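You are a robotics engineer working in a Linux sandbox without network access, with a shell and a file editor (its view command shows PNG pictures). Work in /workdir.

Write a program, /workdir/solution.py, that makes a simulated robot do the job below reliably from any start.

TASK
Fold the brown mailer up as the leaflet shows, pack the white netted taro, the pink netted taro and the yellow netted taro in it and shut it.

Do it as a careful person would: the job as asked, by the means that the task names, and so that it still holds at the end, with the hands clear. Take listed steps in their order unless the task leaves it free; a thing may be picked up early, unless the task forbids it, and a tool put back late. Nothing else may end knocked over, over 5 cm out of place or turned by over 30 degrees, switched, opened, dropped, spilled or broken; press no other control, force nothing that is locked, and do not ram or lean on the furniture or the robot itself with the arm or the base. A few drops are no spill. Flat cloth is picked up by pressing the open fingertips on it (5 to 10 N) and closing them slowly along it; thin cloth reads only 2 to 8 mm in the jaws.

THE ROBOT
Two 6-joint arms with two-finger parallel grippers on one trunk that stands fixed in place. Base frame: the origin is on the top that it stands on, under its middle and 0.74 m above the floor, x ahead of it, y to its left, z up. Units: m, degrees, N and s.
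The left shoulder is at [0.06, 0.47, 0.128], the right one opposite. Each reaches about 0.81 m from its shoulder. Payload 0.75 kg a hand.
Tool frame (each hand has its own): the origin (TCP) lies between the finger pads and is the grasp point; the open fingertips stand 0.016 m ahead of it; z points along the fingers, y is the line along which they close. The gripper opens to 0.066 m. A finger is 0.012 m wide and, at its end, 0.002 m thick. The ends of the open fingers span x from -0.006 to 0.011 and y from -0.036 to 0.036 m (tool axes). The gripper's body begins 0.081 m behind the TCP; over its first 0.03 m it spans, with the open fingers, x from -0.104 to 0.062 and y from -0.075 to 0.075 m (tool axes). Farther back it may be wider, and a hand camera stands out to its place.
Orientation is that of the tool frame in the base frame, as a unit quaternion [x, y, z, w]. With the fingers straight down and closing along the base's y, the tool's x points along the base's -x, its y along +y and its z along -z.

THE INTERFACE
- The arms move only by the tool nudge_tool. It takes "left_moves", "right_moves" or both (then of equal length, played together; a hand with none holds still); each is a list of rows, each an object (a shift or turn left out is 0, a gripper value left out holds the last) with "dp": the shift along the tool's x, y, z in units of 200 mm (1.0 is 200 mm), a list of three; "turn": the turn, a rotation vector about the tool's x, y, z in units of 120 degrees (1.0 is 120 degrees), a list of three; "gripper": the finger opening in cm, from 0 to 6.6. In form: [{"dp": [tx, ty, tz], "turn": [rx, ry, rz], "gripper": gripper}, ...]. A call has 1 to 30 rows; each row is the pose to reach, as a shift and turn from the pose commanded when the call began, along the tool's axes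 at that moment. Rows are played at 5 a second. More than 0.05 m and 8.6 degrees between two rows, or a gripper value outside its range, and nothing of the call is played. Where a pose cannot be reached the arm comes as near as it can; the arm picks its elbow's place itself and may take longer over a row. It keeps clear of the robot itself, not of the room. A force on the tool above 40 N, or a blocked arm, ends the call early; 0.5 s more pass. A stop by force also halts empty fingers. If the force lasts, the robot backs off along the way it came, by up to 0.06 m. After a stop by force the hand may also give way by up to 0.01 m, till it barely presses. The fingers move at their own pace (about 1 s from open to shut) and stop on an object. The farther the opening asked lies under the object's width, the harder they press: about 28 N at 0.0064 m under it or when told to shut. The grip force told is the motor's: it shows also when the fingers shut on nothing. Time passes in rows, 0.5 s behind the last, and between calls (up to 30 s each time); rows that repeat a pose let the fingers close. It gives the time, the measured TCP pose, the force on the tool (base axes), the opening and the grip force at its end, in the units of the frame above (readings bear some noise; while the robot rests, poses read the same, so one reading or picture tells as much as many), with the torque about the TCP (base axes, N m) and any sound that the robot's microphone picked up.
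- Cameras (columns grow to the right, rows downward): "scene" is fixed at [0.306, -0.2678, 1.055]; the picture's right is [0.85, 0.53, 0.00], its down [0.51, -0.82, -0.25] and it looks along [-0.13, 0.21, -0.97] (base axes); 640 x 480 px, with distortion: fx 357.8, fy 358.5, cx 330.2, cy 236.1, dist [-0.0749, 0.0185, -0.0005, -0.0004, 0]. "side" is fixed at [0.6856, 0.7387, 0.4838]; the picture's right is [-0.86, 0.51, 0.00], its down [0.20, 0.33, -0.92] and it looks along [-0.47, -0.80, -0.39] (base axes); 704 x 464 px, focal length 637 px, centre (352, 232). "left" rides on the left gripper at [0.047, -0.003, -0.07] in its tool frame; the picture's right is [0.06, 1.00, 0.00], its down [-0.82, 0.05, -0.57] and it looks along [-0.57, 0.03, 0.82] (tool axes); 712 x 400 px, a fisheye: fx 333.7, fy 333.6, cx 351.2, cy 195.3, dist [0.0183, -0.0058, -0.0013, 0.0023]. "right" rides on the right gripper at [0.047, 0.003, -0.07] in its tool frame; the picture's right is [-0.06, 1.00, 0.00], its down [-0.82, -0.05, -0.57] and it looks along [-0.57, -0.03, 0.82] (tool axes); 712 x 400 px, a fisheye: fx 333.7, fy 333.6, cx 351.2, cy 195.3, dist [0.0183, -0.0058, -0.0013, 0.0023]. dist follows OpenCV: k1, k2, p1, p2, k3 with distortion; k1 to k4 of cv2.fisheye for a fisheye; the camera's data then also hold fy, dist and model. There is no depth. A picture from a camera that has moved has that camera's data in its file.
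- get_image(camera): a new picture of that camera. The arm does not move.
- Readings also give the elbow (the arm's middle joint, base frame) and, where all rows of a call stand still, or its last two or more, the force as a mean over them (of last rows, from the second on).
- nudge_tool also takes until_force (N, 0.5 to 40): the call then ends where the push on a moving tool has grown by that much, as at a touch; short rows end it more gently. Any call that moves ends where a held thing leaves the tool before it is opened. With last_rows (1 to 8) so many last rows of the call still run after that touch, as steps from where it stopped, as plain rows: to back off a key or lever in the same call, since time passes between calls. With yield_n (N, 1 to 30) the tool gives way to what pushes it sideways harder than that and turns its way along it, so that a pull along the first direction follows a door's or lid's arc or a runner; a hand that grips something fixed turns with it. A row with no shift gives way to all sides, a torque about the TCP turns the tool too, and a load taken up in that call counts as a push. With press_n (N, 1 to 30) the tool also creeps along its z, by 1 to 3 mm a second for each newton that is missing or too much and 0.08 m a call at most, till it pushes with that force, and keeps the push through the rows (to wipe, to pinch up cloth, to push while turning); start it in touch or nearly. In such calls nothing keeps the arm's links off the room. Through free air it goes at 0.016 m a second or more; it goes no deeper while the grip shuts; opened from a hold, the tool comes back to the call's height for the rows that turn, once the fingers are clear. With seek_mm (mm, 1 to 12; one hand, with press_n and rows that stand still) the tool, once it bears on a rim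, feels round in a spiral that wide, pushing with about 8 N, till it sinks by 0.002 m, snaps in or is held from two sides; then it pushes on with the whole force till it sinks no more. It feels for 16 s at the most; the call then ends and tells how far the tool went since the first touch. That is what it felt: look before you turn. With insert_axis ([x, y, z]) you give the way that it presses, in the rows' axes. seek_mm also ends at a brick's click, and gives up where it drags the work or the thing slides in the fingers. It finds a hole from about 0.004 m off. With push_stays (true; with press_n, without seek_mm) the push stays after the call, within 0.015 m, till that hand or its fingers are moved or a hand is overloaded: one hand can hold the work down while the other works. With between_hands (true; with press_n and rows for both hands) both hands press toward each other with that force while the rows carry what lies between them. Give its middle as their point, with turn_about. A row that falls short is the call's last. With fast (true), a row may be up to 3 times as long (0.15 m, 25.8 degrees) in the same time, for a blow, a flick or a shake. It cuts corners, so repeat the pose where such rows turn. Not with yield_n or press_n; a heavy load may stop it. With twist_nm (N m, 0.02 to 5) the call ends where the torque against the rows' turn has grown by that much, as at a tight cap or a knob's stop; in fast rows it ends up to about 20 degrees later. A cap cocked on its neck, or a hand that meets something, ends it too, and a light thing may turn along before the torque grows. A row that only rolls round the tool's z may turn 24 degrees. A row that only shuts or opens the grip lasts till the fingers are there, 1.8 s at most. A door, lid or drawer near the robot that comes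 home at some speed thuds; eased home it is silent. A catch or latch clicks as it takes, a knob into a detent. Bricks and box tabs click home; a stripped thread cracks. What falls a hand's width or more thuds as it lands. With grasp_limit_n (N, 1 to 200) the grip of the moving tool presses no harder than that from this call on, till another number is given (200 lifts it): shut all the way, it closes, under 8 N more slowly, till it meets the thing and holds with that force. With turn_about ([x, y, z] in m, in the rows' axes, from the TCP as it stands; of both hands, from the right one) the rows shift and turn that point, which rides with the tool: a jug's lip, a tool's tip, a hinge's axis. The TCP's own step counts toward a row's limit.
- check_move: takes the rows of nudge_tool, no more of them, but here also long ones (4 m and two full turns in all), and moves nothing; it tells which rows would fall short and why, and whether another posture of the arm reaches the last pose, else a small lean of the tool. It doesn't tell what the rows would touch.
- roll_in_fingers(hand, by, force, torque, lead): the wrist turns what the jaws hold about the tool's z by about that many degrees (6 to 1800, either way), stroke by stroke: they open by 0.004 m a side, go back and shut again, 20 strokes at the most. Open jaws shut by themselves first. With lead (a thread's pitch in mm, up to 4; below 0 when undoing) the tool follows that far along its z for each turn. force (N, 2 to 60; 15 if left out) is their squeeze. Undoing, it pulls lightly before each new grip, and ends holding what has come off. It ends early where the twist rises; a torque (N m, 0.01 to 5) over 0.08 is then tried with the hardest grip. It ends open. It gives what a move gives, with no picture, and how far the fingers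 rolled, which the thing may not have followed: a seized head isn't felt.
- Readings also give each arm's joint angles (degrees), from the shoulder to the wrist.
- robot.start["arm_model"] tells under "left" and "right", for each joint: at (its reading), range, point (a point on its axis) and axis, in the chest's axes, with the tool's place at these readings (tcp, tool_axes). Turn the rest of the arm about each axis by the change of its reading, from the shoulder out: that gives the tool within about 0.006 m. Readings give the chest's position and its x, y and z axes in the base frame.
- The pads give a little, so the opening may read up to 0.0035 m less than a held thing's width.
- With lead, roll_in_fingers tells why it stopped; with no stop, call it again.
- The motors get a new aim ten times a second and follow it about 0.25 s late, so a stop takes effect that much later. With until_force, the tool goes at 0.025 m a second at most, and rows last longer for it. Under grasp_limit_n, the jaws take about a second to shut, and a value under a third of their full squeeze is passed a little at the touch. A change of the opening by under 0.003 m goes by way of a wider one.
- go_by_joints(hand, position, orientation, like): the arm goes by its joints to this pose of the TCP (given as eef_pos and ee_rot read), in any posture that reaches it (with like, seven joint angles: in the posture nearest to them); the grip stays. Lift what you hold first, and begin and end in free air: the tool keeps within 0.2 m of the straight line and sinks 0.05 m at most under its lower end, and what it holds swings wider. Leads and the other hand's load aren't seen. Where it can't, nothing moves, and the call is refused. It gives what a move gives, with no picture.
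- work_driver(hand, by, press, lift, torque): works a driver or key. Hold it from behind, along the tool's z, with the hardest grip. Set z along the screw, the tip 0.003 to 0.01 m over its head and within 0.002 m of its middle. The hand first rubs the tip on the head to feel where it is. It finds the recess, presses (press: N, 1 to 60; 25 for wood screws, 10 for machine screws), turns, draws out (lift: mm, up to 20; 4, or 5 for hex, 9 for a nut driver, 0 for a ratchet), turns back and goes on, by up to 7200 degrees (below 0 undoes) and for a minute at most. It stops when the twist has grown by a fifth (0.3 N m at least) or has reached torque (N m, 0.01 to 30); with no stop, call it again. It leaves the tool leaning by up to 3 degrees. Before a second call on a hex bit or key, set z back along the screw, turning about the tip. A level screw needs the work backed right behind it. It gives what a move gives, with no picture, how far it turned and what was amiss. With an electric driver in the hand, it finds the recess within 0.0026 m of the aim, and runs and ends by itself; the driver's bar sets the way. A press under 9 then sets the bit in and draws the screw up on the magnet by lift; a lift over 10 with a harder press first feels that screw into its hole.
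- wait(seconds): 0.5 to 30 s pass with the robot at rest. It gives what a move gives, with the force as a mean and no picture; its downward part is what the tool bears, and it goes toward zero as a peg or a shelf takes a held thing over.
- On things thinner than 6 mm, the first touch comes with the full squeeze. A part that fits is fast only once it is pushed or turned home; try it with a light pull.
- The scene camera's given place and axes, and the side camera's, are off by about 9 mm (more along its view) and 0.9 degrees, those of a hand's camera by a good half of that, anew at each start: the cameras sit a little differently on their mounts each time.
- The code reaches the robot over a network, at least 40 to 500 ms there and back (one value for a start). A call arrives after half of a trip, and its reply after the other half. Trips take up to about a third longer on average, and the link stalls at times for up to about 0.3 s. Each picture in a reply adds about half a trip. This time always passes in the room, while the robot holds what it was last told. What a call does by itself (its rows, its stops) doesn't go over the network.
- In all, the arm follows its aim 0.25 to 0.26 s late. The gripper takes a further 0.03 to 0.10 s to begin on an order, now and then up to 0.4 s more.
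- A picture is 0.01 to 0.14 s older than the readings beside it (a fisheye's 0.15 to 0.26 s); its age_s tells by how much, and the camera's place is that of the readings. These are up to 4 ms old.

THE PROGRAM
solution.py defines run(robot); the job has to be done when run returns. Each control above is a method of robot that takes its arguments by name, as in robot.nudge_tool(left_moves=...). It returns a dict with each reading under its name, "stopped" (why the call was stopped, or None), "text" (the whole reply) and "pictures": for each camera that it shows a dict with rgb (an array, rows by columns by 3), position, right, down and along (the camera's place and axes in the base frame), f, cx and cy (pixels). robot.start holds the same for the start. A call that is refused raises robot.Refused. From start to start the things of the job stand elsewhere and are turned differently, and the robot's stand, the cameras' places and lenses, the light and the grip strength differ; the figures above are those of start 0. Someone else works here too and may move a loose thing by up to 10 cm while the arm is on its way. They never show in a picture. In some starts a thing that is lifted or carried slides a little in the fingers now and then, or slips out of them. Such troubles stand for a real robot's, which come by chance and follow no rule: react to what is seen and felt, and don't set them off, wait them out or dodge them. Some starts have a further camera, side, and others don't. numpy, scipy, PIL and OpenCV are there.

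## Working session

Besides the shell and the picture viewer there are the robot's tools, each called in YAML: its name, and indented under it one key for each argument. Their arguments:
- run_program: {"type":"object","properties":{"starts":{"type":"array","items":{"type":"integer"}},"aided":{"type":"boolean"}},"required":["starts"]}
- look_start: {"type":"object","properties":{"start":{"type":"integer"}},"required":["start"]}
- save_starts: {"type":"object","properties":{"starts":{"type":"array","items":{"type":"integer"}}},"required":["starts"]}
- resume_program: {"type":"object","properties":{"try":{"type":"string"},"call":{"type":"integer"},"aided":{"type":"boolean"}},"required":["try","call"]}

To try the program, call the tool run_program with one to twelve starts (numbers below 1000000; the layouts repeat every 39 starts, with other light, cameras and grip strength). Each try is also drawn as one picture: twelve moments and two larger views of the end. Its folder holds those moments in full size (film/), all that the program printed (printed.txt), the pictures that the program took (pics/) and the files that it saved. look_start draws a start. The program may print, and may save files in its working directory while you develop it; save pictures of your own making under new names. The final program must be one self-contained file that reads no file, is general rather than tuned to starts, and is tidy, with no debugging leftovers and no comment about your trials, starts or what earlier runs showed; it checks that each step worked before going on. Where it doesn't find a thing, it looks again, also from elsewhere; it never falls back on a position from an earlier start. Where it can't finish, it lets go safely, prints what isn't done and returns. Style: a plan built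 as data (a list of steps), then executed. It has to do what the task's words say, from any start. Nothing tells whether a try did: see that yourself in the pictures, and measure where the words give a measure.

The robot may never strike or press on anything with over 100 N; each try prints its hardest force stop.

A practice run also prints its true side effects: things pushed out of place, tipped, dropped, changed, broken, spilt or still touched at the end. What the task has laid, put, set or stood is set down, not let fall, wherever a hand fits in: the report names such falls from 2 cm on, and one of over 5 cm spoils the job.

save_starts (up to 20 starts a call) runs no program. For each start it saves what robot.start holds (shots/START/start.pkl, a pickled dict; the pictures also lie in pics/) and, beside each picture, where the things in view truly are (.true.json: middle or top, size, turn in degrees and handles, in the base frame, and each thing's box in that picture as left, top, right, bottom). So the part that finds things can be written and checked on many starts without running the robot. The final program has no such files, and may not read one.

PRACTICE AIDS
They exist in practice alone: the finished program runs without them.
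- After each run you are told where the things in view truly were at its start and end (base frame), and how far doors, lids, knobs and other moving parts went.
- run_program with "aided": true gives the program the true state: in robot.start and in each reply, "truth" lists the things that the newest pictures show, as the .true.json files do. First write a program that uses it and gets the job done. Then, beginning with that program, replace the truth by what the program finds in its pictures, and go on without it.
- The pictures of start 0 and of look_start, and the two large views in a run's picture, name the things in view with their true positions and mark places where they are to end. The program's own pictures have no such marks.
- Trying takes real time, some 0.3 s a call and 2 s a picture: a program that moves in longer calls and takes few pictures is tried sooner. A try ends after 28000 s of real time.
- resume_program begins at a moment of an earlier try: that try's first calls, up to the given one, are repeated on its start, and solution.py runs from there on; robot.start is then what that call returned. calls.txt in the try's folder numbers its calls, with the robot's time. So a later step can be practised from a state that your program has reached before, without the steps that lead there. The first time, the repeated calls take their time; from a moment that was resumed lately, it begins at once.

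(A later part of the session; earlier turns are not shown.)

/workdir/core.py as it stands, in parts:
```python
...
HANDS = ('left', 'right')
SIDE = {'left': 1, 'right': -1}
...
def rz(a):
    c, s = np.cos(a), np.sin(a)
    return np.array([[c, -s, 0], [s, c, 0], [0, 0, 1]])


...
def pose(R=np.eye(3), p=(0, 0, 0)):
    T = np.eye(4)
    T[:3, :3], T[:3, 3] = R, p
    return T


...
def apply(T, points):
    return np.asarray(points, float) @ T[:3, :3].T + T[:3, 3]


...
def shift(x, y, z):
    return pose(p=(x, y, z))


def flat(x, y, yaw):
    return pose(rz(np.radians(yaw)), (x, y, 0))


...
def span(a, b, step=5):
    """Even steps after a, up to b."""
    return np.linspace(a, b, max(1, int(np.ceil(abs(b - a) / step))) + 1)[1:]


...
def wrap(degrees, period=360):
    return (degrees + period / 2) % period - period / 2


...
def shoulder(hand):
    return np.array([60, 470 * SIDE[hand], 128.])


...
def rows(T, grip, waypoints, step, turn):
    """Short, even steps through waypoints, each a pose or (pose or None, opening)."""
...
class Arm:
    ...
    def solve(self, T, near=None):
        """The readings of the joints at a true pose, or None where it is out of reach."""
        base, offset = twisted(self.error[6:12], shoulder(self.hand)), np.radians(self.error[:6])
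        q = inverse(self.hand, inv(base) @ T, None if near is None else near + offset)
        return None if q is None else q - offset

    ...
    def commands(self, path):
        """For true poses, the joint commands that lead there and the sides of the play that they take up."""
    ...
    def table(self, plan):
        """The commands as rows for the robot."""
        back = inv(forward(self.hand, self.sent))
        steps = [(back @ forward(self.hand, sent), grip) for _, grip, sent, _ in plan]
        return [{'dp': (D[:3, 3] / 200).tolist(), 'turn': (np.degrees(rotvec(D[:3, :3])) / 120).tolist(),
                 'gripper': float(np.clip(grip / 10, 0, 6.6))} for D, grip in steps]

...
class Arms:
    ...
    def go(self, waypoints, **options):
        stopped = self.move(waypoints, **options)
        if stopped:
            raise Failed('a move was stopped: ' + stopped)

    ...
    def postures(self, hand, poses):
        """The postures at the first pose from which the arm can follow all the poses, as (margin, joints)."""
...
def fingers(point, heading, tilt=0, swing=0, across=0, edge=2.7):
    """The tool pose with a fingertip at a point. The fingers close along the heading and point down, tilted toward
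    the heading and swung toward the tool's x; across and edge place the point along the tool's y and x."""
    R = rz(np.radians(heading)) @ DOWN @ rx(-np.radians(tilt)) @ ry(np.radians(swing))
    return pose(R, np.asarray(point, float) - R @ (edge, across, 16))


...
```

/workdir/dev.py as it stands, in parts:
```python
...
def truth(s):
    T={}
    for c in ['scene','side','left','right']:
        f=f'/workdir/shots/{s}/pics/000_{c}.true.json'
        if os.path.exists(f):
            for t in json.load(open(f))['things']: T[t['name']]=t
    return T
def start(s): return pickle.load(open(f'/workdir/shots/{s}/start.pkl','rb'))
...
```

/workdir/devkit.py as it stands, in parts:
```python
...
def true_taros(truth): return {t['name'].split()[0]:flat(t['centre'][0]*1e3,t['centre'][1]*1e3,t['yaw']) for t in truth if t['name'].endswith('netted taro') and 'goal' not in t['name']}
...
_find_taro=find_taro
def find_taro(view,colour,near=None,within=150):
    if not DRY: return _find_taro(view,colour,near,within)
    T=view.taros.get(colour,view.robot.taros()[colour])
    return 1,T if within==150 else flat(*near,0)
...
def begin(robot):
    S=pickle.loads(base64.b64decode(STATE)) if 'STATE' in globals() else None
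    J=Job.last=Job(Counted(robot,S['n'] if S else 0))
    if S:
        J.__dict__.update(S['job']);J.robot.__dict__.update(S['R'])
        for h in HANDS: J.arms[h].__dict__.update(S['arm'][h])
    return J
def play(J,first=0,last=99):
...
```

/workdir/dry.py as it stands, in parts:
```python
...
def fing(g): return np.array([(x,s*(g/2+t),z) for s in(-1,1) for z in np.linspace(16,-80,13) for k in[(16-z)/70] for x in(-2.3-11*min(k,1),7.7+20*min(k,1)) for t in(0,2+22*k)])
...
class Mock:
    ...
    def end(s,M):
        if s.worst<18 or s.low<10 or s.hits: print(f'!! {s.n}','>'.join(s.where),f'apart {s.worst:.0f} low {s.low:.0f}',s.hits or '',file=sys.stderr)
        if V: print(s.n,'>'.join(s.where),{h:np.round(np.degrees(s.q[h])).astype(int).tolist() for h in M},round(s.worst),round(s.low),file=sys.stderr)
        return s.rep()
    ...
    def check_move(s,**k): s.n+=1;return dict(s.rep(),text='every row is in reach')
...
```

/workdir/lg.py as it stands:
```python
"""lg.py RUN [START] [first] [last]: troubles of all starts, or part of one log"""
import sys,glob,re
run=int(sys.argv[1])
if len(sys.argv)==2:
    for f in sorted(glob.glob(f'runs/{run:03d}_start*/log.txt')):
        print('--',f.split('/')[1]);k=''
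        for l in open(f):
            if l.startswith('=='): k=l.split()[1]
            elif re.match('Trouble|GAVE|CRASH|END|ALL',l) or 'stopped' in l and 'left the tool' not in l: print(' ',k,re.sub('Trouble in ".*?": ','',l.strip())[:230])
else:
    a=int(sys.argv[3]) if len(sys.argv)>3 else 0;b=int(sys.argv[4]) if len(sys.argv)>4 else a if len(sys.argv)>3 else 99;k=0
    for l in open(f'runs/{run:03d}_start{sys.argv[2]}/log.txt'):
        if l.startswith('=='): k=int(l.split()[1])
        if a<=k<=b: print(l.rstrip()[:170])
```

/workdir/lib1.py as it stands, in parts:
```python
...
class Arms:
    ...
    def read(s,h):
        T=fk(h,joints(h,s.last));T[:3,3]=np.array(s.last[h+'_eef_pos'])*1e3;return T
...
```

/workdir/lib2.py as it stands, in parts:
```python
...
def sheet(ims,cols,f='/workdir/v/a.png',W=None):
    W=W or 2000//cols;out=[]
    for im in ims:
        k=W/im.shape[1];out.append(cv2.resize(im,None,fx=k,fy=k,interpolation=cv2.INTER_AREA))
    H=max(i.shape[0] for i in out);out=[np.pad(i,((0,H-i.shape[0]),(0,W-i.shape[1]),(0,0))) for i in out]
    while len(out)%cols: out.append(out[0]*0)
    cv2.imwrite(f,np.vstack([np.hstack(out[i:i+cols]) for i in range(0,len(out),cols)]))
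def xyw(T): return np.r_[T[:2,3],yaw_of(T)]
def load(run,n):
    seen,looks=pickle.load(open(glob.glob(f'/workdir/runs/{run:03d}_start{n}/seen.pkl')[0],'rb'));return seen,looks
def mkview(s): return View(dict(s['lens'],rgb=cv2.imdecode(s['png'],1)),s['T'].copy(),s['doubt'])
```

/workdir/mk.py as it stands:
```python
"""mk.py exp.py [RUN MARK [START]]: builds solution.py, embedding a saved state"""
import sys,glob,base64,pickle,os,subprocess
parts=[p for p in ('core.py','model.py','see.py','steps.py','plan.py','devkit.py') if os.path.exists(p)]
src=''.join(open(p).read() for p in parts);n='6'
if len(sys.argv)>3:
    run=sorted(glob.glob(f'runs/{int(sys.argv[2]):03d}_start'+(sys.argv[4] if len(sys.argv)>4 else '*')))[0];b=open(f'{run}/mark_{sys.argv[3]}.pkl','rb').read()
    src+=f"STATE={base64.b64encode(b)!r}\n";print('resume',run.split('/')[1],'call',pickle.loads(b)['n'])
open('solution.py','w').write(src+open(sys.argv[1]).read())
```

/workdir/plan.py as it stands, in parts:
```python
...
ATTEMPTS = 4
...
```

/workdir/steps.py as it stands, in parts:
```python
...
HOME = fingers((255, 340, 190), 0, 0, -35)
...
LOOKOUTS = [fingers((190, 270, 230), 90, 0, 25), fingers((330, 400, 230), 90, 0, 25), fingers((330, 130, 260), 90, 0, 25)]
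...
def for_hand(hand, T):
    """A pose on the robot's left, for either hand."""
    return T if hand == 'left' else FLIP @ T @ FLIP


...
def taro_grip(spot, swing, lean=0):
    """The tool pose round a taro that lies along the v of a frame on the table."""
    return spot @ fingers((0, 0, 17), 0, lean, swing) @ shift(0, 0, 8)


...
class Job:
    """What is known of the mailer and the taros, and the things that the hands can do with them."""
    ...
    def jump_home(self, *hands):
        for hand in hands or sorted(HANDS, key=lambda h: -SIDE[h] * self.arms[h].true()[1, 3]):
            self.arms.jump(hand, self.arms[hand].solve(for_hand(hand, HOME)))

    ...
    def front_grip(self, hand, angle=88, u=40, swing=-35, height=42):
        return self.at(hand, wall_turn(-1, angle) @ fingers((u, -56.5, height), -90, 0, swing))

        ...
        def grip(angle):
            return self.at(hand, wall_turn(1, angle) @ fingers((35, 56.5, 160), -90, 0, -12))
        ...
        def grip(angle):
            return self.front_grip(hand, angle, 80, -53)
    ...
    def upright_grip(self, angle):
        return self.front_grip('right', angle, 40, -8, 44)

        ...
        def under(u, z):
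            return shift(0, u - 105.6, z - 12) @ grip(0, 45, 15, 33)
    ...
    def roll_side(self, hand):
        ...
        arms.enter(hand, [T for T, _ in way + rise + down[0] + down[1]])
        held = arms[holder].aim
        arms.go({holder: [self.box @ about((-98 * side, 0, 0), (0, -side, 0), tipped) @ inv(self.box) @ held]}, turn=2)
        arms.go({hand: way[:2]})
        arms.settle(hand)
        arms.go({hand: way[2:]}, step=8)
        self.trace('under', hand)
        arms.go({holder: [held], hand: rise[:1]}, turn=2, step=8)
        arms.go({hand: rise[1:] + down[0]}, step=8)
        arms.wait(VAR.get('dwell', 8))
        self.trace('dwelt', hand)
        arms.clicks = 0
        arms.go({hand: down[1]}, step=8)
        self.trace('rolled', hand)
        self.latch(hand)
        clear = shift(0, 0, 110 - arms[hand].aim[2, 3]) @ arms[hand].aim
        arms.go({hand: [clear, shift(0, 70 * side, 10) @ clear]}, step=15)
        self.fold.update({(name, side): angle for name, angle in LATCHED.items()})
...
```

```bash
cd /workdir && python - <<'EOF'
s=open('steps.py').read()
s=s.replace("""        arms.go({hand: rise[1:] + down[0]}, step=8)
""","""        for k in range(1, VAR.get('slow', 1), 2):
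            arms.go({hand: rise[k:k + 2]}, step=8)
            self.trace(f'rise{k}', hand, holder)
        arms.go({hand: rise[VAR.get('slow', 1):] + down[0]}, step=8)
""")
open('steps.py','w').write(s)
EOF
cat > e20.py <<'EOF'
def run(robot):
    global ATTEMPTS
    VAR.update(slow=19);ATTEMPTS=1
    play(begin(robot),16,16)
EOF
for n in 6 7 16 19 32; do python lg.py 44 $n 12 15 | grep -E "^\[look" | tail -1;python lg.py 44 $n 12 15 | grep -oE " (fe-|be-|front|back)=[0-9]+" | tr -d '\n'; echo; done; python mk.py e20.py 44 15 19
```

```text
[look (243 5 91) #401] d(1 6 0) fe-=80
 be-=139 be-=83 fe-=136 back=86 fe-=80
[look (252 1 92) #473] d(-3 -3 0) fe-=82
 be-=141 be-=84 fe-=137 fe-=82
[look (246 6 90) #461] d(0 2 0) fe-=82
 be-=138 be-=82 front=83 back=86 fe-=139 fe-=82
[look (249 4 90) #448] d(2 -2 -0) fe-=84
 be-=143 be-=85 back=86 front=84 fe-=142 fe-=84
[look (248 -15 88) #441] d(-3 -1 -0) fe-=84 back=84
 be-=144 be-=85 fe-=141 front=83 fe-=84 back=84
resume 044_start19 call 448
```

resume_program:
  try: "044_start19"
  call: 448
  aided: true

```text
start 19: the program ran to its end; ended at 757 s after 58 calls; force stops 0; side effects: none; picture: runs/045_start19/film.png
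truly, at the start (base frame, m): brown mailer middle [0.211, 0.009, 0.002], turned 110.0 degrees; white netted taro middle [0.28, -0.223, 0.017], turned -164.0 degrees; brown mailer inside top [0.207, 0.007, 0.003], turned 110.0 degrees; pink netted taro middle [0.005, -0.225, 0.017], turned 168.0 degrees; yellow netted taro middle [0.169, 0.331, 0.018], turned -155.0 degrees; brown mailer right front ear middle [0.252, 0.151, 0.002], turned to -0.0 degrees (shut 90.0, open 0.0); brown mailer front wall middle [0.293, 0.038, 0.002], turned to -0.0 degrees (shut 90.0, open 0.0); brown mailer left inner wall middle [0.279, -0.179, 0.002], turned to -0.0 degrees (shut 90.0, open 0.0); brown mailer right outer wall middle [0.167, 0.131, 0.002], turned to 0.0 degrees (shut 90.0, open 0.0); brown mailer left wall top middle [0.267, -0.147, 0.002], turned to -0.0 degrees (shut 90.0, open 0.0); brown mailer left outer wall middle [0.255, -0.114, 0.002], turned to -0.0 degrees (shut 90.0, open 0.0); brown mailer right wall top middle [0.155, 0.164, 0.002], turned to -0.0 degrees (shut 90.0, open 0.0); brown mailer left front ear middle [0.333, -0.075, 0.002], turned to -0.0 degrees (shut 90.0, open 0.0); brown mailer right inner wall middle [0.143, 0.196, 0.002], turned to -0.0 degrees (shut 90.0, open 0.0); brown mailer left back ear middle [0.17, -0.134, 0.002], turned to 0.0 degrees (shut 90.0, open 0.0); brown mailer right back ear middle [0.089, 0.092, 0.002], turned to 0.0 degrees (shut 90.0, open 0.0)
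truly, at the end (base frame, m): brown mailer middle [0.242, 0.014, 0.002], turned 89.0 degrees; white netted taro middle [0.088, -0.278, 0.017], turned 166.0 degrees; brown mailer inside top [0.238, 0.014, 0.003], turned 89.0 degrees; pink netted taro middle [0.003, -0.275, 0.017], turned 168.0 degrees; yellow netted taro middle [0.169, 0.331, 0.018], turned -155.0 degrees; brown mailer left inner wall middle [0.24, -0.17, 0.054], turned to 1.1 degrees (shut 90.0, open 0.0); brown mailer right inner wall middle [0.244, 0.213, 0.003], turned to 0.9 degrees (shut 90.0, open 0.0); brown mailer right lid wing middle [0.187, 0.125, 0.12], turned to 0.2 degrees (shut 90.0, open 0.0); brown mailer left wall top middle [0.24, -0.141, 0.035], turned to 1.0 degrees (shut 90.0, open 0.0); brown mailer right wall top middle [0.244, 0.179, 0.002], turned to 0.8 degrees (shut 90.0, open 0.0); brown mailer left lid wing middle [0.184, -0.095, 0.12], turned to -3.3 degrees (shut 90.0, open 0.0); brown mailer right outer wall middle [0.243, 0.144, 0.002], turned to 0.3 degrees (shut 90.0, open 0.0); brown mailer right front ear middle [0.278, 0.113, 0.034], turned to 81.1 degrees (shut 90.0, open 0.0); brown mailer right back ear middle [0.21, 0.113, 0.032], turned to 82.3 degrees (shut 90.0, open 0.0); brown mailer left outer wall middle [0.241, -0.111, 0.018], turned to 30.5 degrees (shut 90.0, open 0.0); brown mailer left front ear middle [0.276, -0.084, 0.034], turned to 84.1 degrees (shut 90.0, open 0.0)
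truly, parts that move: brown mailer right front ear turns from 90 (shut) to 0 (open) degrees: -0 at the start, -20.6 to 137.4 on the way, 81.1 at the end; brown mailer front wall turns from 90 (shut) to 0 (open) degrees: -0 at the start, -0 to 145.5 on the way, 83.5 at the end; brown mailer left inner wall turns from 90 (shut) to 0 (open) degrees: -0 at the start, -0 to 9.6 on the way, 1.1 at the end; brown mailer right outer wall turns from 90 (shut) to 0 (open) degrees: 0 at the start, 0 to 2.6 on the way, 0.3 at the end; brown mailer left wall top turns from 90 (shut) to 0 (open) degrees: -0 at the start, -0 to 10.5 on the way, 1 at the end; brown mailer left outer wall turns from 90 (shut) to 0 (open) degrees: -0 at the start, -0 to 63.3 on the way, 30.5 at the end; brown mailer right wall top turns from 90 (shut) to 0 (open) degrees: -0 at the start, -0 to 2.1 on the way, 0.8 at the end; brown mailer left front ear turns from 90 (shut) to 0 (open) degrees: -0 at the start, -20.6 to 141.5 on the way, 84.1 at the end
```

```bash
cd /workdir && python lg.py 45 19 16 | head -18
```

```text
== 16 roll over and lock the right side wall
[look (254 4 91) #460] d(1 -2 -0) back=92
[under #468] d(8 1 0) t7 |e(-1 -2 -2) F(-5 2 2) g0
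[rise1 #471] d(3 1 -0) t1 i-=10 t-=10 o-=26 |e(-0 0 -1) F(-2 0 -6) g0 |e(0 0 2) F(6 1 2) g2
[rise3 #473] d(2 0 -1) t1 o-=36 |e(0 1 1) F(-3 0 -4) g0 |e(0 0 2) F(6 1 0) g2
[rise5 #475] d(2 0 -0) t1 o-=44 |e(0 -0 -1) F(-1 0 -4) g0 |e(-0 0 2) F(5 1 1) g2
[rise7 #477] d(2 -0 -0) t1 o-=55 be-=88 |e(1 1 1) F(-2 1 -3) g8 |e(-0 0 2) F(4 1 1) g2
[rise9 #479] d(2 0 0) t1 i-=6 t-=7 o-=63 |e(-3 -1 -3) F(-7 4 0) g22 |e(-0 0 2) F(5 1 1) g2
[rise11 #481] d(9 -0 5) t2 w-=-4 lid=4 |e(-12 -10 -5) F(-17 2 -2) g35 |e(2 1 1) F(10 2 4) g3
[rise13 #483] d(21 1 15) t8 w-=-13 lid=14 |e(-14 -20 -0) F(-26 -4 -1) g47 |e(6 6 -0) F(16 7 8) g6
   #484 stopped stopped in row 2 (right hand): the arm was blocked; the commanded pose is now the measured one
EXC Failed('a move was stopped: stopped in row 2 (right hand): t ['roll_side:1179', 'go:285']
Trouble in "roll over and lock the right side wall": a move was stopped: stopped in row 2 (right hand): the arm was blocked; the commanded pose is now the measured one
[look (242 14 89) #506] d(2 -2 -0) i-=1 t-=1 o-=30 w-=-3 back=89 lid=4
GAVE UP 16
END {'fe+': 81, 'front': 84, 'i-': 1, 'o+': 0, 't-': 1, 'o-': 30, 't+': 1, 'fe-': 84, 'i+': 1, 'be-': 86, 'be+': 82, 'w-': -3, 'back': 89, 'lid': 4, 'w+': 0, 'tuck': 1} [
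```

```bash
cd /workdir && sed -n '1031p;969p' runs/044_start16/solution.py; sed -n '856,866p' runs/044_start16/calls.txt | tr '\n' ';'; python - <<'EOF'
from lib2 import *
seen,looks=load(44,16)
ims=[cv2.imdecode(s['png'],1)[...,::-1] for s in seen if 838<s['n']<880 and s['camera']!='left'];print([(s['n'],s['camera']) for s in seen if 838<s['n']<880])
ims=[ims[2],ims[4],ims[5]]+[cv2.imread(f) for f in sorted(glob.glob('runs/044_start16/film/*'))[7:8]]
sheet(ims,4,W=500)
EOF
```

```text
        arms.go({hand: way + [shift(0, 0, 8) @ goal]}, step=20, carrying=True)
        arms.go({h: [B @ mirrored(tip(-4), SIDE[h]) for B in slide(self.box, self.overhang())] for h in HANDS}, step=10, turn=3)
856 1425.2 s nudge_tool;857 1427.4 s wait;858 1427.7 s get_image;859 1434.7 s nudge_tool;860 1440.7 s nudge_tool;861 1447.5 s nudge_tool;862 1450.3 s nudge_tool;863 1451.8 s nudge_tool;864 1452.0 s check_move;865 1453.6 s nudge_tool;866 1453.9 s check_move;[(839, 'left'), (841, 'right'), (843, 'scene'), (850, 'right'), (854, 'right'), (873, 'scene'), (875, 'left'), (877, 'right'), (879, 'scene')]
```

View /workdir/v/a.png

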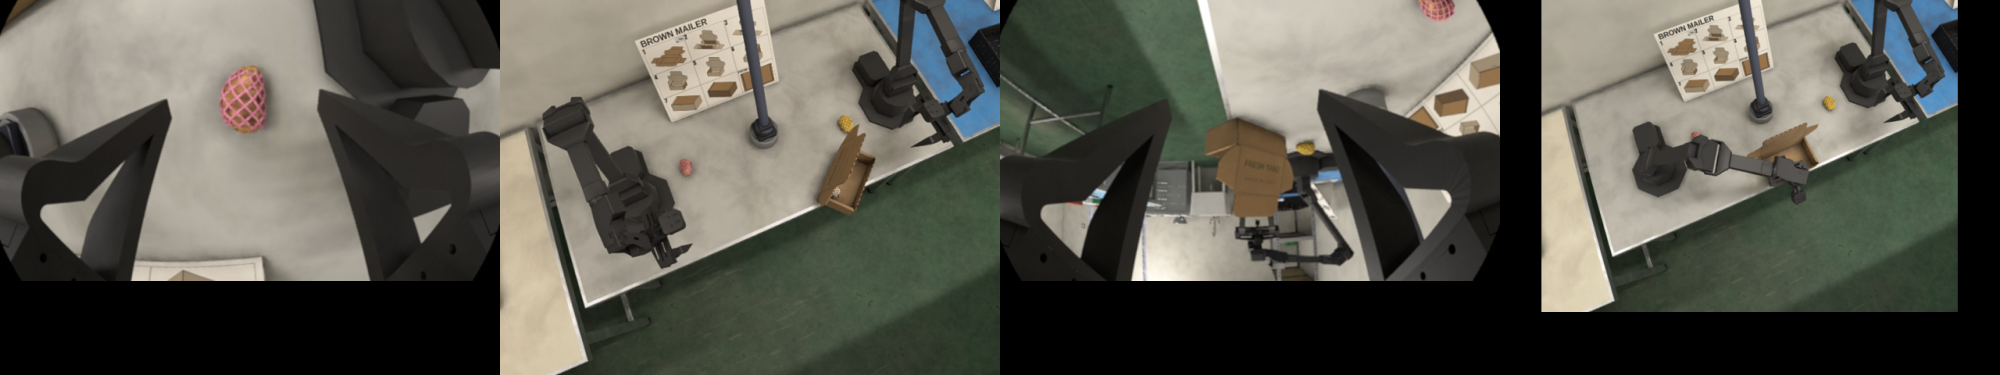

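```bash
cd /workdir && head -c 900 runs/032_start*/printed.txt; cat > t22.py <<'EOF'
from lib2 import *
class R: start=start(6);Refused=Exception
J=Job(R);A=J.arms
def marg(hand,poses): return max([m for m,_ in A.postures(hand,poses)],default=-99)
for x in (304,354):
  for y in (0,-30,-60):
    J.box=flat(x,y,90);grip=lambda a:J.front_grip('right',a,80,-53);under=shift(0,0,-10)@grip(20)
    P=[shift(0,0,100)@grip(60)@shift(0,0,-60),under@shift(0,0,-75),under]+[grip(a) for a in span(20,137,20)]
    print(x,y,[round(marg('right',[p])) for p in P],round(marg('right',P)),'set',round(marg('right',[J.upright_grip(78)@shift(0,0,-90)]+[J.upright_grip(a) for a in (78,120,152)])))
for T in LOOKOUTS+[fingers((330,130,230),90,0,25),fingers((330,160,230),90,0,10),fingers((340,150,220),0,0,-20)]: print([round(marg(h,[for_hand(h,HOME),for_hand(h,T)])) for h in HANDS],end=' ')
print();seen,looks=load(44,7)
for s in [s for s in seen if s['n']>680][:9]:
    sc,T=_find_taro(mkview(s),'white');print(s['n'],s['camera'],f'{sc:.2f}',xyw(T).round(),end='; ')
EOF
OMP_NUM_THREADS=1 python t22.py
```

```text
304 0 [34, 13, 14, 25, 34, 34, 34, 34, 34] 8 set 27
304 -30 [34, 14, 15, 27, 34, 34, 34, 34, 34] 6 set 26
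304 -60 [34, 15, 17, 29, 34, 34, 34, 34, 33] 4 set 25
354 0 [34, 1, 5, 18, 29, 34, 34, 34, 34] 1 set -99
354 -30 [34, 4, 7, 20, 31, 34, 34, 34, 34] 1 set 23
354 -60 [34, 5, 9, 22, 33, 34, 34, 34, 34] -1 set 25
[19, 19] [12, 12] [-3, -3] [5, 5] [21, 21] [28, 28] Traceback (most recent call last):
  File "/workdir/t22.py", line 13, in <module>
    sc,T=_find_taro(mkview(s),'white');print(s['n'],s['camera'],f'{sc:.2f}',xyw(T).round(),end='; ')
         ^^^^^^^^^^
NameError: name '_find_taro' is not defined. Did you mean: 'find_taro'?
```

```bash
cd /workdir && cat > t22.py <<'EOF'
from lib2 import *
class R: start=start(6);Refused=Exception
J=Job(R);A=J.arms
def marg(hand,poses): return max([m for m,_ in A.postures(hand,poses)],default=-99)
def P(sw,back,a0=20):
    grip=lambda a:J.front_grip('right',a,80,sw);under=shift(0,0,-10)@grip(a0)
    return [shift(0,0,100)@grip(60)@shift(0,0,-60),under@shift(0,0,-back),under]+[grip(a) for a in span(20,137,20)]
J.box=flat(354,0,90)
print([np.degrees(A['right'].solve(T)).round().astype(int).tolist() for T in P(-53,75)[:4]])
for x in (254,304,354):
  for sw in (-53,-60,-67):
    o=[]
    for y in (0,-30,30):
        m=[]
        for dx,dy,dw in ((0,0,0),(8,20,5),(8,-20,-5),(8,20,-5),(8,-20,5)):
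            J.box=flat(x+dx,y+dy,90+dw);m.append(marg('right',P(sw,65)))
        o.append((round(m[0]),round(min(m))))
    print(x,sw,o)
seen,looks=load(44,7)
for s in [s for s in seen if s['n']>680][:9]:
    sc,T=find_taro(mkview(s),'white');print(s['n'],s['camera'],f'{sc:.2f}',xyw(T).round(),end='; ')
EOF
OMP_NUM_THREADS=1 python t22.py
```

```text
[[21, 29, -13, 60, 82, -67], [16, 69, -46, 71, 103, -43], [23, 65, -35, 74, 94, -48], [24, 52, -21, 68, 83, -64]]
254 -53 [(13, 7), (12, 5), (15, 8)]
254 -60 [(17, 12), (15, 10), (19, 13)]
254 -67 [(20, 15), (18, 13), (22, 16)]
304 -53 [(9, 2), (7, 0), (11, -1)]
304 -60 [(14, 7), (12, 6), (14, 6)]
304 -67 [(18, 12), (16, 10), (17, 10)]
354 -53 [(2, -99), (2, -99), (-1, -99)]
354 -60 [(8, -5), (8, -1), (7, -11)]
354 -67 [(12, 4), (13, 6), (10, 1)]
682 right 0.71 [ 258. -490.    6.]; 684 scene 0.28 [ 232. -104.    0.]; 689 scene 0.33 [ 240. -104.    0.]; 691 left 0.74 [ 262. -458.   30.]; 693 right 0.41 [198. 248.  -6.]; 695 scene 0.32 [ 230. -104.    0.]; 698 left 0.51 [180.  68.  72.]; 700 scene 0.33 [156. 142. -78.]; 706 right 0.40 [178. -44. -90.]; 
```

```bash
cd /workdir && cat > t22.py <<'EOF'
from lib2 import *
import dry
class R: start=start(6);Refused=Exception
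J=Job(R);A=J.arms
def marg(hand,poses): return max([m for m,_ in A.postures(hand,poses)],default=-99)
def P(sw,back,a0,u,dz):
    grip=lambda a:J.front_grip('right',a,u,sw);under=shift(0,0,-dz)@grip(a0)
    return [shift(0,0,100)@grip(60)@shift(0,0,-60),under@shift(0,0,-back),under,grip(a0)]+[grip(a) for a in span(a0,136,20)]
for sw,back,a0,u,dz in ((-53,75,20,80,10),(-53,55,20,80,10),(-53,55,28,80,12),(-56,55,28,80,12),(-56,58,32,80,14)):
    J.box=flat(0,0,90);ps=P(sw,back,a0,u,dz);pts=np.vstack([apply(T,np.vstack([dry.BODY,dry.fing(50 if i<3 else 2)])) for i,T in enumerate(ps)])
    low=pts[pts[:,2]<4];end=apply(ps[-1],dry.BODY)[:,2].min();o=[]
    for x in (354,342):
      for y in (0,-25):
        m=[]
        for dx,dy,dw in ((0,0,0),(6,15,4),(6,-15,-4),(6,15,-4),(6,-15,4)):
            J.box=flat(x+dx,y+dy,90+dw);m.append(marg('right',P(sw,back,a0,u,dz)))
        o.append((round(m[0]),round(min(m))))
    print(sw,back,a0,'lowest part begins at',low[:,0].min().round(),'end z',end.round(),o)
EOF
OMP_NUM_THREADS=1 python t22.py; grep -n "edge" t1[0-7].py | head -3
```

```text
-53 75 20 lowest part begins at 99.0 end z 8.0 [(1, -99), (1, -99), (4, -99), (2, -5)]
-53 55 20 lowest part begins at 99.0 end z 8.0 [(3, -99), (3, -9), (6, -7), (5, -3)]
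-53 55 28 lowest part begins at 98.0 end z 8.0 [(9, -3), (8, 1), (11, 2), (9, 3)]
-56 55 28 lowest part begins at 93.0 end z 5.0 [(11, 1), (10, 4), (13, 5), (11, 6)]
-56 58 32 lowest part begins at 92.0 end z 5.0 [(13, 5), (12, 6), (15, 8), (13, 8)]
t10.py:7:        v=View(d[2],M);_,num,P,px,nr=silhouette(v,T,{});off,ok=v.edges(px,nr,4)
t15.py:4:    fit([v],B,{},{},(14,10,6,4,3));o=f'{n:2d} edge {table_edge(v):.0f} '
t16.py:4:    fit([v],B,{},{},(14,10,6,4,3));e=table_edge(v)
```

```bash
cd /workdir && python - <<'EOF'
from lib2 import *
import glob
ns=sorted(int(p.split('/')[-1]) for p in glob.glob('shots/*') if p.split('/')[-1].isdigit())
L=[(n,c,*xyw(T).round().astype(int).tolist()) for n in ns for c,T in true_taros(truth(n).values()).items()]
print(len(ns),len(L));a=np.array([l[2:] for l in L]);d=np.hypot(a[:,0]-60,470-abs(a[:,1]));print(np.sort(d)[:12].round(),a.min(0),a.max(0),np.abs(wrap(a[:,2],180)).max())
L+=[(-1,'aside',x,y*s,0) for x,y in((85,280),(0,280),(255,490),(40,280)) for s in(1,-1)]
open('e21.py','w').write(f'TAROS={L!r}\n'+'''
def run(robot):
    J=begin(robot);A=J.arms;J.jump_home();res={};sys.stdout=open('log.txt','w')
    def ok(hand,x,y,yaw,turn,swing,lean,m):
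        grip=taro_grip(flat(x,y,wrap(yaw,180)+turn),swing,lean*-SIDE[hand]*np.sign(turn));toward=(shoulder(hand)-grip[:3,3])[:2];arm=A[hand]
        try: plan=arm.commands(rows(arm.aim,arm.grip,[shift(0,0,110)@grip,shift(*toward*m/np.linalg.norm(toward),0)@grip],60,15))
        except Failed as e: return str(e)
        t=robot.check_move(**{hand+'_moves':arm.table(plan[-30:])})['text'];return 'ok' if 'short' not in t else t
    for n,c,x,y,yaw in TAROS:
        hand='left' if y>0 else 'right';r=res[n,c,x,y,yaw]={(90,22,0,18):ok(hand,x,y,yaw,90,22,0,18)}
        if r[90,22,0,18]!='ok':
            for o in [(t,s,l,m) for t in(70,90,110) for s in(10,22,35) for l in(-12,0,12) for m in(18,)]+[(90,22,0,8),(90,22,0,0)]: r[o]=ok(hand,x,y,yaw,*o)
    pickle.dump(res,open('res.pkl','wb'))
''')
EOF
python mk.py e21.py
```

```text
39 117
[129. 130. 136. 138. 139. 141. 150. 161. 161. 163. 166. 169.] [  -6 -407 -180] [333 420 180] 53.0
```

run_program:
  starts: [16]
  aided: true

```text
start 16: the program ran to its end; ended at 204 s after 733 calls; force stops 0; side effects: none; picture: runs/046_start16/film.png
truly, at the start (base frame, m): brown mailer middle [0.17, -0.066, 0.002], turned 78.0 degrees; white netted taro middle [0.219, -0.407, 0.017], turned 147.0 degrees; brown mailer inside top [0.166, -0.065, 0.003], turned 78.0 degrees; pink netted taro middle [0.005, -0.288, 0.017], turned 165.0 degrees; yellow netted taro middle [0.016, 0.196, 0.018], turned -164.0 degrees; brown mailer left front ear middle [0.23, -0.201, 0.002], turned to -0.0 degrees (shut 90.0, open 0.0); brown mailer left inner wall middle [0.129, -0.261, 0.002], turned to 0.0 degrees (shut 90.0, open 0.0); brown mailer left wall top middle [0.136, -0.227, 0.002], turned to 0.0 degrees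 (shut 90.0, open 0.0); brown mailer left outer wall middle [0.143, -0.193, 0.002], turned to -0.0 degrees (shut 90.0, open 0.0)
truly, at the end (base frame, m): brown mailer middle [0.17, -0.066, 0.002], turned 78.0 degrees; white netted taro middle [0.219, -0.407, 0.017], turned 147.0 degrees; brown mailer inside top [0.166, -0.065, 0.003], turned 78.0 degrees; pink netted taro middle [0.005, -0.288, 0.017], turned 165.0 degrees; yellow netted taro middle [0.016, 0.196, 0.018], turned -164.0 degrees; brown mailer left front ear middle [0.23, -0.201, 0.002], turned to -0.0 degrees (shut 90.0, open 0.0); brown mailer left inner wall middle [0.129, -0.261, 0.002], turned to 0.0 degrees (shut 90.0, open 0.0); brown mailer left wall top middle [0.136, -0.227, 0.002], turned to 0.0 degrees (shut 90.0, open 0.0); brown mailer left outer wall middle [0.143, -0.193, 0.002], turned to -0.0 degrees (shut 90.0, open 0.0); brown mailer right inner wall middle [0.211, 0.129, 0.002], turned to 0.0 degrees (shut 90.0, open 0.0); brown mailer right wall top middle [0.204, 0.096, 0.002], turned to 0.0 degrees (shut 90.0, open 0.0); brown mailer front wall middle [0.256, -0.084, 0.002], turned to 0.0 degrees (shut 90.0, open 0.0); brown mailer left back ear middle [0.06, -0.165, 0.002], turned to 0.0 degrees (shut 90.0, open 0.0); brown mailer right outer wall middle [0.197, 0.061, 0.002], turned to -0.0 degrees (shut 90.0, open 0.0); brown mailer right back ear middle [0.11, 0.07, 0.002], turned to 0.0 degrees (shut 90.0, open 0.0); brown mailer right front ear middle [0.28, 0.034, 0.002], turned to -0.0 degrees (shut 90.0, open 0.0)
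truly, parts that move: brown mailer left front ear turns from 90 (shut) to 0 (open) degrees: -0 at the start, -0 to -0 on the way, -0 at the end; brown mailer left inner wall turns from 90 (shut) to 0 (open) degrees: 0 at the start, 0 to 0 on the way, 0 at the end; brown mailer left wall top turns from 90 (shut) to 0 (open) degrees: 0 at the start, 0 to 0 on the way, 0 at the end; brown mailer left outer wall turns from 90 (shut) to 0 (open) degrees: -0 at the start, -0 to -0 on the way, -0 at the end; brown mailer right inner wall turns from 90 (shut) to 0 (open) degrees: 0 at the start, 0 to 0 on the way, 0 at the end; brown mailer right wall top turns from 90 (shut) to 0 (open) degrees: 0 at the start, 0 to 0 on the way, 0 at the end; brown mailer right outer wall turns from 90 (shut) to 0 (open) degrees: -0 at the start, -0 to -0 on the way, -0 at the end; brown mailer right back ear turns from 90 (shut) to 0 (open) degrees: 0 at the start, 0 to 0 on the way, 0 at the end
```

```bash
cd /workdir && python - <<'EOF'
import pickle
res=pickle.load(open('runs/046_start16/res.pkl','rb'));shown=0
for k,r in res.items():
    if len(r)>1:
        print(k,'m8',r[90,22,0,8][:2],'m0',r[90,22,0,0][:2],' '.join(f'{t}/{s}/{l}' for (t,s,l,m),v in r.items() if v=='ok' and m==18)[:150])
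        if shown<2: print('    ',r[90,22,0,18][:420]);shown+=1
EOF
```

```text
(0, 'yellow', 166, 330, -168) m8 le m0 ok 70/10/-12 70/22/-12 70/22/0 70/35/-12 70/35/0 70/35/12 90/22/-12 90/35/-12
     left hand would fall short: row 10 (row 10: the arm would meet the robot's body; short by 0.03 m and 0.0 degrees; no clear posture reaches the last pose from here; it does with the tool turned by [7.0, 12.0, -4.0] degrees about the base axes)
(1, 'pink', 104, -348, -179) m8 ri m0 ri 
     right hand would fall short: row 8, 9 (row 8: the arm would meet the robot's body; short by 0.022 m and 0.0 degrees; no clear posture reaches the last pose from here)
(6, 'white', 170, -352, 163) m8 ri m0 ri 
(7, 'pink', 49, -259, 152) m8 ok m0 ok 70/10/-12 70/10/0 70/10/12 90/10/-12 90/10/0 90/22/-12 90/35/-12 110/10/-12 110/10/0 110/22/-12 110/22/0 110/35/-12 110/35/0
(9, 'pink', 57, -274, 164) m8 ok m0 ok 70/10/-12 70/22/-12 90/10/-12 90/10/0 90/22/-12 90/35/-12 110/10/-12 110/10/0 110/22/-12 110/22/0 110/35/-12 110/35/0
(9, 'yellow', 101, 312, 171) m8 le m0 ok 70/22/-12 70/35/-12 70/35/0 90/35/-12
(10, 'yellow', 77, 286, -137) m8 le m0 le 70/10/-12 70/22/-12 70/35/-12 90/10/-12 110/10/-12
(16, 'pink', 5, -288, 165) m8 ri m0 ri 110/10/-12 110/22/-12 110/35/-12
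(19, 'yellow', 169, 331, -155) m8 le m0 ok 70/22/-12 70/35/-12 70/35/0 70/35/12 90/22/-12 90/35/-12
(21, 'white', 92, -335, -163) m8 ri m0 ri 
(25, 'pink', 71, -334, -158) m8 ri m0 ri 
(25, 'yellow', 31, 307, -146) m8 le m0 le 
(26, 'pink', 28, -289, 145) m8 ri m0 ri 
(30, 'white', 111, -352, 164) m8 ri m0 ri 
(31, 'pink', 114, -343, -155) m8 ri m0 ri 
(33, 'yellow', 96, 334, -177) m8 le m0 le 
(34, 'white', 156, -322, 163) m8 ri m0 ok 90/10/-12 90/22/-12 90/35/-12 110/10/-12 110/22/-12 110/35/-12 110/35/0 110/35/12
(34, 'yellow', 97, 325, -146) m8 le m0 le 
(36, 'white', 152, -311, 146) m8 ok m0 ok 90/10/-12 90/22/-12 90/35/-12 110/10/-12 110/22/-12 110/35/-12 110/35/0
(-1, 'aside', 0, 280, 0) m8 le m0 ok 70/10/-12 70/10/0 70/22/-12 70/22/0 70/35/-12 70/35/0 90/10/-12 90/10/0 90/22/-12 90/35/-12 110/10/-12 110/22/-12
(-1, 'aside', 0, -280, 0) m8 ok m0 ok 70/10/-12 70/22/-12 90/10/-12 90/10/0 90/22/-12 90/35/-12 110/10/-12 110/10/0 110/22/-12 110/22/0 110/35/-12 110/35/0
```

```bash
cd /workdir && python - <<'EOF'
import pickle
res=pickle.load(open('runs/046_start16/res.pkl','rb'))
L=[k for k,r in res.items() if len(r)>1 and not any(v=='ok' and o[3]==18 for o,v in r.items())]
open('e21.py','w').write(f'TAROS={L!r}\n'+'''
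def run(robot):
    J=begin(robot);A=J.arms;J.jump_home();res={};sys.stdout=open('log.txt','w')
    def ok(hand,x,y,yaw,turn,swing,lean,rev,m=8):
        grip=taro_grip(flat(x,y,wrap(yaw,180)+90+turn*SIDE[hand]),swing,lean*SIDE[hand])@pose(rz(np.pi*rev));toward=(shoulder(hand)-grip[:3,3])[:2];arm=A[hand]
        T=shift(*toward*m/np.linalg.norm(toward),0)@grip;q=arm.solve(T,arm.read)
        if q is None: return 'reach'
        t=robot.check_move(**{hand+'_moves':arm.table([(T,66,q,0)])})['text'];return 'ok' if 'short' not in t else t
    for n,c,x,y,yaw in TAROS:
        hand='left' if y>0 else 'right';r=res[n,c,x,y,yaw]={}
        for o in [(t,s,l,v) for t in(-45,-30,-15,0,25) for s in(25,40,55) for l in(0,18) for v in(0,1) if not(s>45 and v==0)]: r[o]=ok(hand,x,y,yaw,*o)
    pickle.dump(res,open('res.pkl','wb'))
''')
EOF
python mk.py e21.py
```

```text
(no output)
```

run_program:
  starts: [16]
  aided: true

```text
start 16: the program ran to its end; ended at 135 s after 502 calls; force stops 0; side effects: none; picture: runs/047_start16/film.png
truly, at the start (base frame, m): brown mailer middle [0.17, -0.066, 0.002], turned 78.0 degrees; white netted taro middle [0.219, -0.407, 0.017], turned 147.0 degrees; brown mailer inside top [0.166, -0.065, 0.003], turned 78.0 degrees; pink netted taro middle [0.005, -0.288, 0.017], turned 165.0 degrees; yellow netted taro middle [0.016, 0.196, 0.018], turned -164.0 degrees; brown mailer left front ear middle [0.23, -0.201, 0.002], turned to -0.0 degrees (shut 90.0, open 0.0); brown mailer left inner wall middle [0.129, -0.261, 0.002], turned to 0.0 degrees (shut 90.0, open 0.0); brown mailer left wall top middle [0.136, -0.227, 0.002], turned to 0.0 degrees (shut 90.0, open 0.0); brown mailer left outer wall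 middle [0.143, -0.193, 0.002], turned to -0.0 degrees (shut 90.0, open 0.0)
truly, at the end (base frame, m): brown mailer middle [0.17, -0.066, 0.002], turned 78.0 degrees; white netted taro middle [0.219, -0.407, 0.017], turned 147.0 degrees; brown mailer inside top [0.166, -0.065, 0.003], turned 78.0 degrees; pink netted taro middle [0.005, -0.288, 0.017], turned 165.0 degrees; yellow netted taro middle [0.016, 0.196, 0.018], turned -164.0 degrees; brown mailer left front ear middle [0.23, -0.201, 0.002], turned to -0.0 degrees (shut 90.0, open 0.0); brown mailer left inner wall middle [0.129, -0.261, 0.002], turned to 0.0 degrees (shut 90.0, open 0.0); brown mailer left wall top middle [0.136, -0.227, 0.002], turned to 0.0 degrees (shut 90.0, open 0.0); brown mailer left outer wall middle [0.143, -0.193, 0.002], turned to -0.0 degrees (shut 90.0, open 0.0); brown mailer right inner wall middle [0.211, 0.129, 0.002], turned to 0.0 degrees (shut 90.0, open 0.0); brown mailer right wall top middle [0.204, 0.096, 0.002], turned to 0.0 degrees (shut 90.0, open 0.0); brown mailer front wall middle [0.256, -0.084, 0.002], turned to 0.0 degrees (shut 90.0, open 0.0); brown mailer left back ear middle [0.06, -0.165, 0.002], turned to 0.0 degrees (shut 90.0, open 0.0); brown mailer right outer wall middle [0.197, 0.061, 0.002], turned to -0.0 degrees (shut 90.0, open 0.0); brown mailer right back ear middle [0.11, 0.07, 0.002], turned to 0.0 degrees (shut 90.0, open 0.0); brown mailer right front ear middle [0.28, 0.034, 0.002], turned to -0.0 degrees (shut 90.0, open 0.0)
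truly, parts that move: brown mailer left front ear turns from 90 (shut) to 0 (open) degrees: -0 at the start, -0 to -0 on the way, -0 at the end; brown mailer left inner wall turns from 90 (shut) to 0 (open) degrees: 0 at the start, 0 to 0 on the way, 0 at the end; brown mailer left wall top turns from 90 (shut) to 0 (open) degrees: 0 at the start, 0 to 0 on the way, 0 at the end; brown mailer left outer wall turns from 90 (shut) to 0 (open) degrees: -0 at the start, -0 to -0 on the way, -0 at the end; brown mailer right inner wall turns from 90 (shut) to 0 (open) degrees: 0 at the start, 0 to 0 on the way, 0 at the end; brown mailer right wall top turns from 90 (shut) to 0 (open) degrees: 0 at the start, 0 to 0 on the way, 0 at the end; brown mailer right outer wall turns from 90 (shut) to 0 (open) degrees: -0 at the start, -0 to -0 on the way, -0 at the end; brown mailer right back ear turns from 90 (shut) to 0 (open) degrees: 0 at the start, 0 to 0 on the way, 0 at the end
```

```bash
cd /workdir && python - <<'EOF'
import pickle,re,collections
res=pickle.load(open('runs/047_start16/res.pkl','rb'))
print(collections.Counter(re.sub(r'[-\d.]+','#',v)[-110:] for r in res.values() for v in r.values()).most_common(6))
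for k,r in res.items():
    print(k,' '.join(f'{t}/{s}/{l}'+'r'*v for (t,s,l,v),x in r.items() if x=='ok' or 'no clear' not in x)[:210])
EOF
```

```text
[("arm would meet the robot's body; short by # m and # degrees; no clear posture reaches the last pose from here)", 211), ('osture reaches the last pose from here; it does with the tool turned by [#, #, #] degrees about the base axes)', 150), ('ok', 111), ("arm would meet the robot's body; short by # m and # degrees; another posture of the arm reaches the last pose)", 27), (' its end (# is at the shoulder); short by # m and # degrees; another posture of the arm reaches the last pose)', 1)]
(1, 'pink', 104, -348, -179) -45/55/0r
(6, 'white', 170, -352, 163) -45/25/0 -45/25/0r -45/25/18 -45/25/18r -45/40/0 -45/40/0r -45/40/18 -45/40/18r -45/55/0r -45/55/18r -30/25/0 -30/25/0r -30/25/18 -30/25/18r -30/40/0 -30/40/0r -30/40/18 -30/40/18r -30/55/0r -30/55/18r -15/25/0
(21, 'white', 92, -335, -163) -45/25/0 -45/25/0r -45/25/18 -45/25/18r -45/40/0 -45/40/0r -45/40/18 -45/40/18r -45/55/0r -45/55/18r -30/25/0 -30/25/0r -30/25/18 -30/25/18r -30/40/0 -30/40/0r -30/40/18 -30/40/18r -30/55/0r -30/55/18r -15/55/1
(25, 'pink', 71, -334, -158) -45/25/0 -45/25/0r -45/25/18 -45/25/18r -45/40/0 -45/40/0r -45/40/18 -45/40/18r -45/55/0r -45/55/18r -30/25/18 -30/25/18r -30/40/0 -30/40/0r -30/40/18 -30/40/18r -30/55/0r -30/55/18r -15/40/18 -15/40/18r -15/55
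(25, 'yellow', 31, 307, -146) -45/25/18 -45/25/18r -45/40/18 -45/40/18r -45/55/18r -30/25/18 -30/25/18r
(26, 'pink', 28, -289, 145) -45/25/0 -45/25/0r -45/25/18 -45/25/18r -45/40/0 -45/40/0r -45/40/18 -45/40/18r -45/55/0r -45/55/18r -30/25/18 -30/25/18r -30/40/18 -30/40/18r -30/55/18r -15/25/18 -15/25/18r -15/40/18
(30, 'white', 111, -352, 164) 
(31, 'pink', 114, -343, -155) -45/25/0 -45/25/18 -45/25/18r -45/40/0 -45/40/18 -45/40/18r -45/55/18r -30/25/0 -30/25/0r -30/25/18 -30/25/18r -30/40/0 -30/40/0r -30/40/18 -30/40/18r -30/55/18r -15/25/18r -15/40/0 -15/40/0r -15/40/18r -15/55/
(33, 'yellow', 96, 334, -177) -45/25/18 -45/25/18r -45/40/0 -45/40/0r -45/40/18 -45/40/18r -45/55/0r -45/55/18r
(34, 'yellow', 97, 325, -146) -45/25/18 -45/25/18r -45/40/18 -45/40/18r -45/55/18r
```

```bash
cd /workdir && python - <<'EOF'
s=open('e21.py').read()
s="TAROS=[(1,'pink',104,-348,-179),(30,'white',111,-352,164),(25,'yellow',31,307,-146),(34,'yellow',97,325,-146)]\n"+s.split('\n',1)[1]
a=s.index("        for o in [");b=s.index("    pickle.dump")
s=s[:a]+'''        for o in [(t,s,l,v) for t in(-45,-60,-75,-90) for s,v in((12,0),(25,0),(40,0),(55,1)) for l in(0,15)]:
            r[o]=next((m for m in(16,8,0,-8,-16) if 'no clear' not in ok(hand,x,y,yaw,*o,m)),None)
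'''+s[b:]
open('e21.py','w').write(s)
EOF
python mk.py e21.py
```

```text
(no output)
```

run_program:
  starts: [16]

```text
start 16: the program ran to its end; ended at 83 s after 301 calls; force stops 0; side effects: none; picture: runs/048_start16/film.png
truly, at the start (base frame, m): brown mailer middle [0.17, -0.066, 0.002], turned 78.0 degrees; white netted taro middle [0.219, -0.407, 0.017], turned 147.0 degrees; brown mailer inside top [0.166, -0.065, 0.003], turned 78.0 degrees; pink netted taro middle [0.005, -0.288, 0.017], turned 165.0 degrees; yellow netted taro middle [0.016, 0.196, 0.018], turned -164.0 degrees; brown mailer left front ear middle [0.23, -0.201, 0.002], turned to -0.0 degrees (shut 90.0, open 0.0); brown mailer left inner wall middle [0.129, -0.261, 0.002], turned to 0.0 degrees (shut 90.0, open 0.0); brown mailer left wall top middle [0.136, -0.227, 0.002], turned to 0.0 degrees (shut 90.0, open 0.0); brown mailer left outer wall middle [0.143, -0.193, 0.002], turned to -0.0 degrees (shut 90.0, open 0.0)
truly, at the end (base frame, m): brown mailer middle [0.17, -0.066, 0.002], turned 78.0 degrees; white netted taro middle [0.219, -0.407, 0.017], turned 147.0 degrees; brown mailer inside top [0.166, -0.065, 0.003], turned 78.0 degrees; pink netted taro middle [0.005, -0.288, 0.017], turned 165.0 degrees; yellow netted taro middle [0.016, 0.196, 0.018], turned -164.0 degrees; brown mailer left front ear middle [0.23, -0.201, 0.002], turned to -0.0 degrees (shut 90.0, open 0.0); brown mailer left inner wall middle [0.129, -0.261, 0.002], turned to 0.0 degrees (shut 90.0, open 0.0); brown mailer left wall top middle [0.136, -0.227, 0.002], turned to 0.0 degrees (shut 90.0, open 0.0); brown mailer left outer wall middle [0.143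, -0.193, 0.002], turned to -0.0 degrees (shut 90.0, open 0.0); brown mailer right inner wall middle [0.211, 0.129, 0.002], turned to 0.0 degrees (shut 90.0, open 0.0); brown mailer right wall top middle [0.204, 0.096, 0.002], turned to 0.0 degrees (shut 90.0, open 0.0); brown mailer front wall middle [0.256, -0.084, 0.002], turned to 0.0 degrees (shut 90.0, open 0.0); brown mailer left back ear middle [0.06, -0.165, 0.002], turned to 0.0 degrees (shut 90.0, open 0.0); brown mailer right outer wall middle [0.197, 0.061, 0.002], turned to -0.0 degrees (shut 90.0, open 0.0); brown mailer right back ear middle [0.11, 0.07, 0.002], turned to 0.0 degrees (shut 90.0, open 0.0); brown mailer right front ear middle [0.28, 0.034, 0.002], turned to -0.0 degrees (shut 90.0, open 0.0)
truly, parts that move: brown mailer left front ear turns from 90 (shut) to 0 (open) degrees: -0 at the start, -0 to -0 on the way, -0 at the end; brown mailer left inner wall turns from 90 (shut) to 0 (open) degrees: 0 at the start, 0 to 0 on the way, 0 at the end; brown mailer left wall top turns from 90 (shut) to 0 (open) degrees: 0 at the start, 0 to 0 on the way, 0 at the end; brown mailer left outer wall turns from 90 (shut) to 0 (open) degrees: -0 at the start, -0 to -0 on the way, -0 at the end; brown mailer right inner wall turns from 90 (shut) to 0 (open) degrees: 0 at the start, 0 to 0 on the way, 0 at the end; brown mailer right wall top turns from 90 (shut) to 0 (open) degrees: 0 at the start, 0 to 0 on the way, 0 at the end; brown mailer right outer wall turns from 90 (shut) to 0 (open) degrees: -0 at the start, -0 to -0 on the way, -0 at the end; brown mailer right back ear turns from 90 (shut) to 0 (open) degrees: 0 at the start, 0 to 0 on the way, 0 at the end
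```

```bash
cd /workdir && python - <<'EOF'
import pickle
res=pickle.load(open('runs/048_start16/res.pkl','rb'))
for k,r in res.items():
    print(k)
    for t in(-45,-60,-75,-90): print('  ',t,[x for o,x in r.items() if o[0]==t])
EOF
```

```text
(1, 'pink', 104, -348, -179)
   -45 [-16, -8, 0, 0, 0, 0, 8, 0]
   -60 [0, 0, 8, 8, 16, 8, None, 16]
   -75 [8, 8, 16, 16, 16, 16, None, 16]
   -90 [-8, -8, 8, 8, 8, 16, 16, 16]
(30, 'white', 111, -352, 164)
   -45 [None, -16, -16, -16, -8, -8, -8, -8]
   -60 [-16, -8, 0, -8, 0, 0, 8, 0]
   -75 [0, 0, 8, 8, 8, 8, None, 16]
   -90 [8, 8, 16, 16, 16, 16, None, 16]
(25, 'yellow', 31, 307, -146)
   -45 [-8, 8, -8, 8, -8, 8, 0, 8]
   -60 [-8, 8, 0, 16, 8, 16, 16, 16]
   -75 [0, 8, 8, 16, 16, 16, 16, 16]
   -90 [16, 16, 16, 16, 16, 16, 16, 16]
(34, 'yellow', 97, 325, -146)
   -45 [-16, 0, -16, 0, -8, 8, 0, 8]
   -60 [-16, 0, -8, 8, 8, 8, 8, 16]
   -75 [0, 8, 8, 16, 16, 16, 16, 16]
   -90 [16, 16, 16, 16, 16, 16, 16, 16]
```

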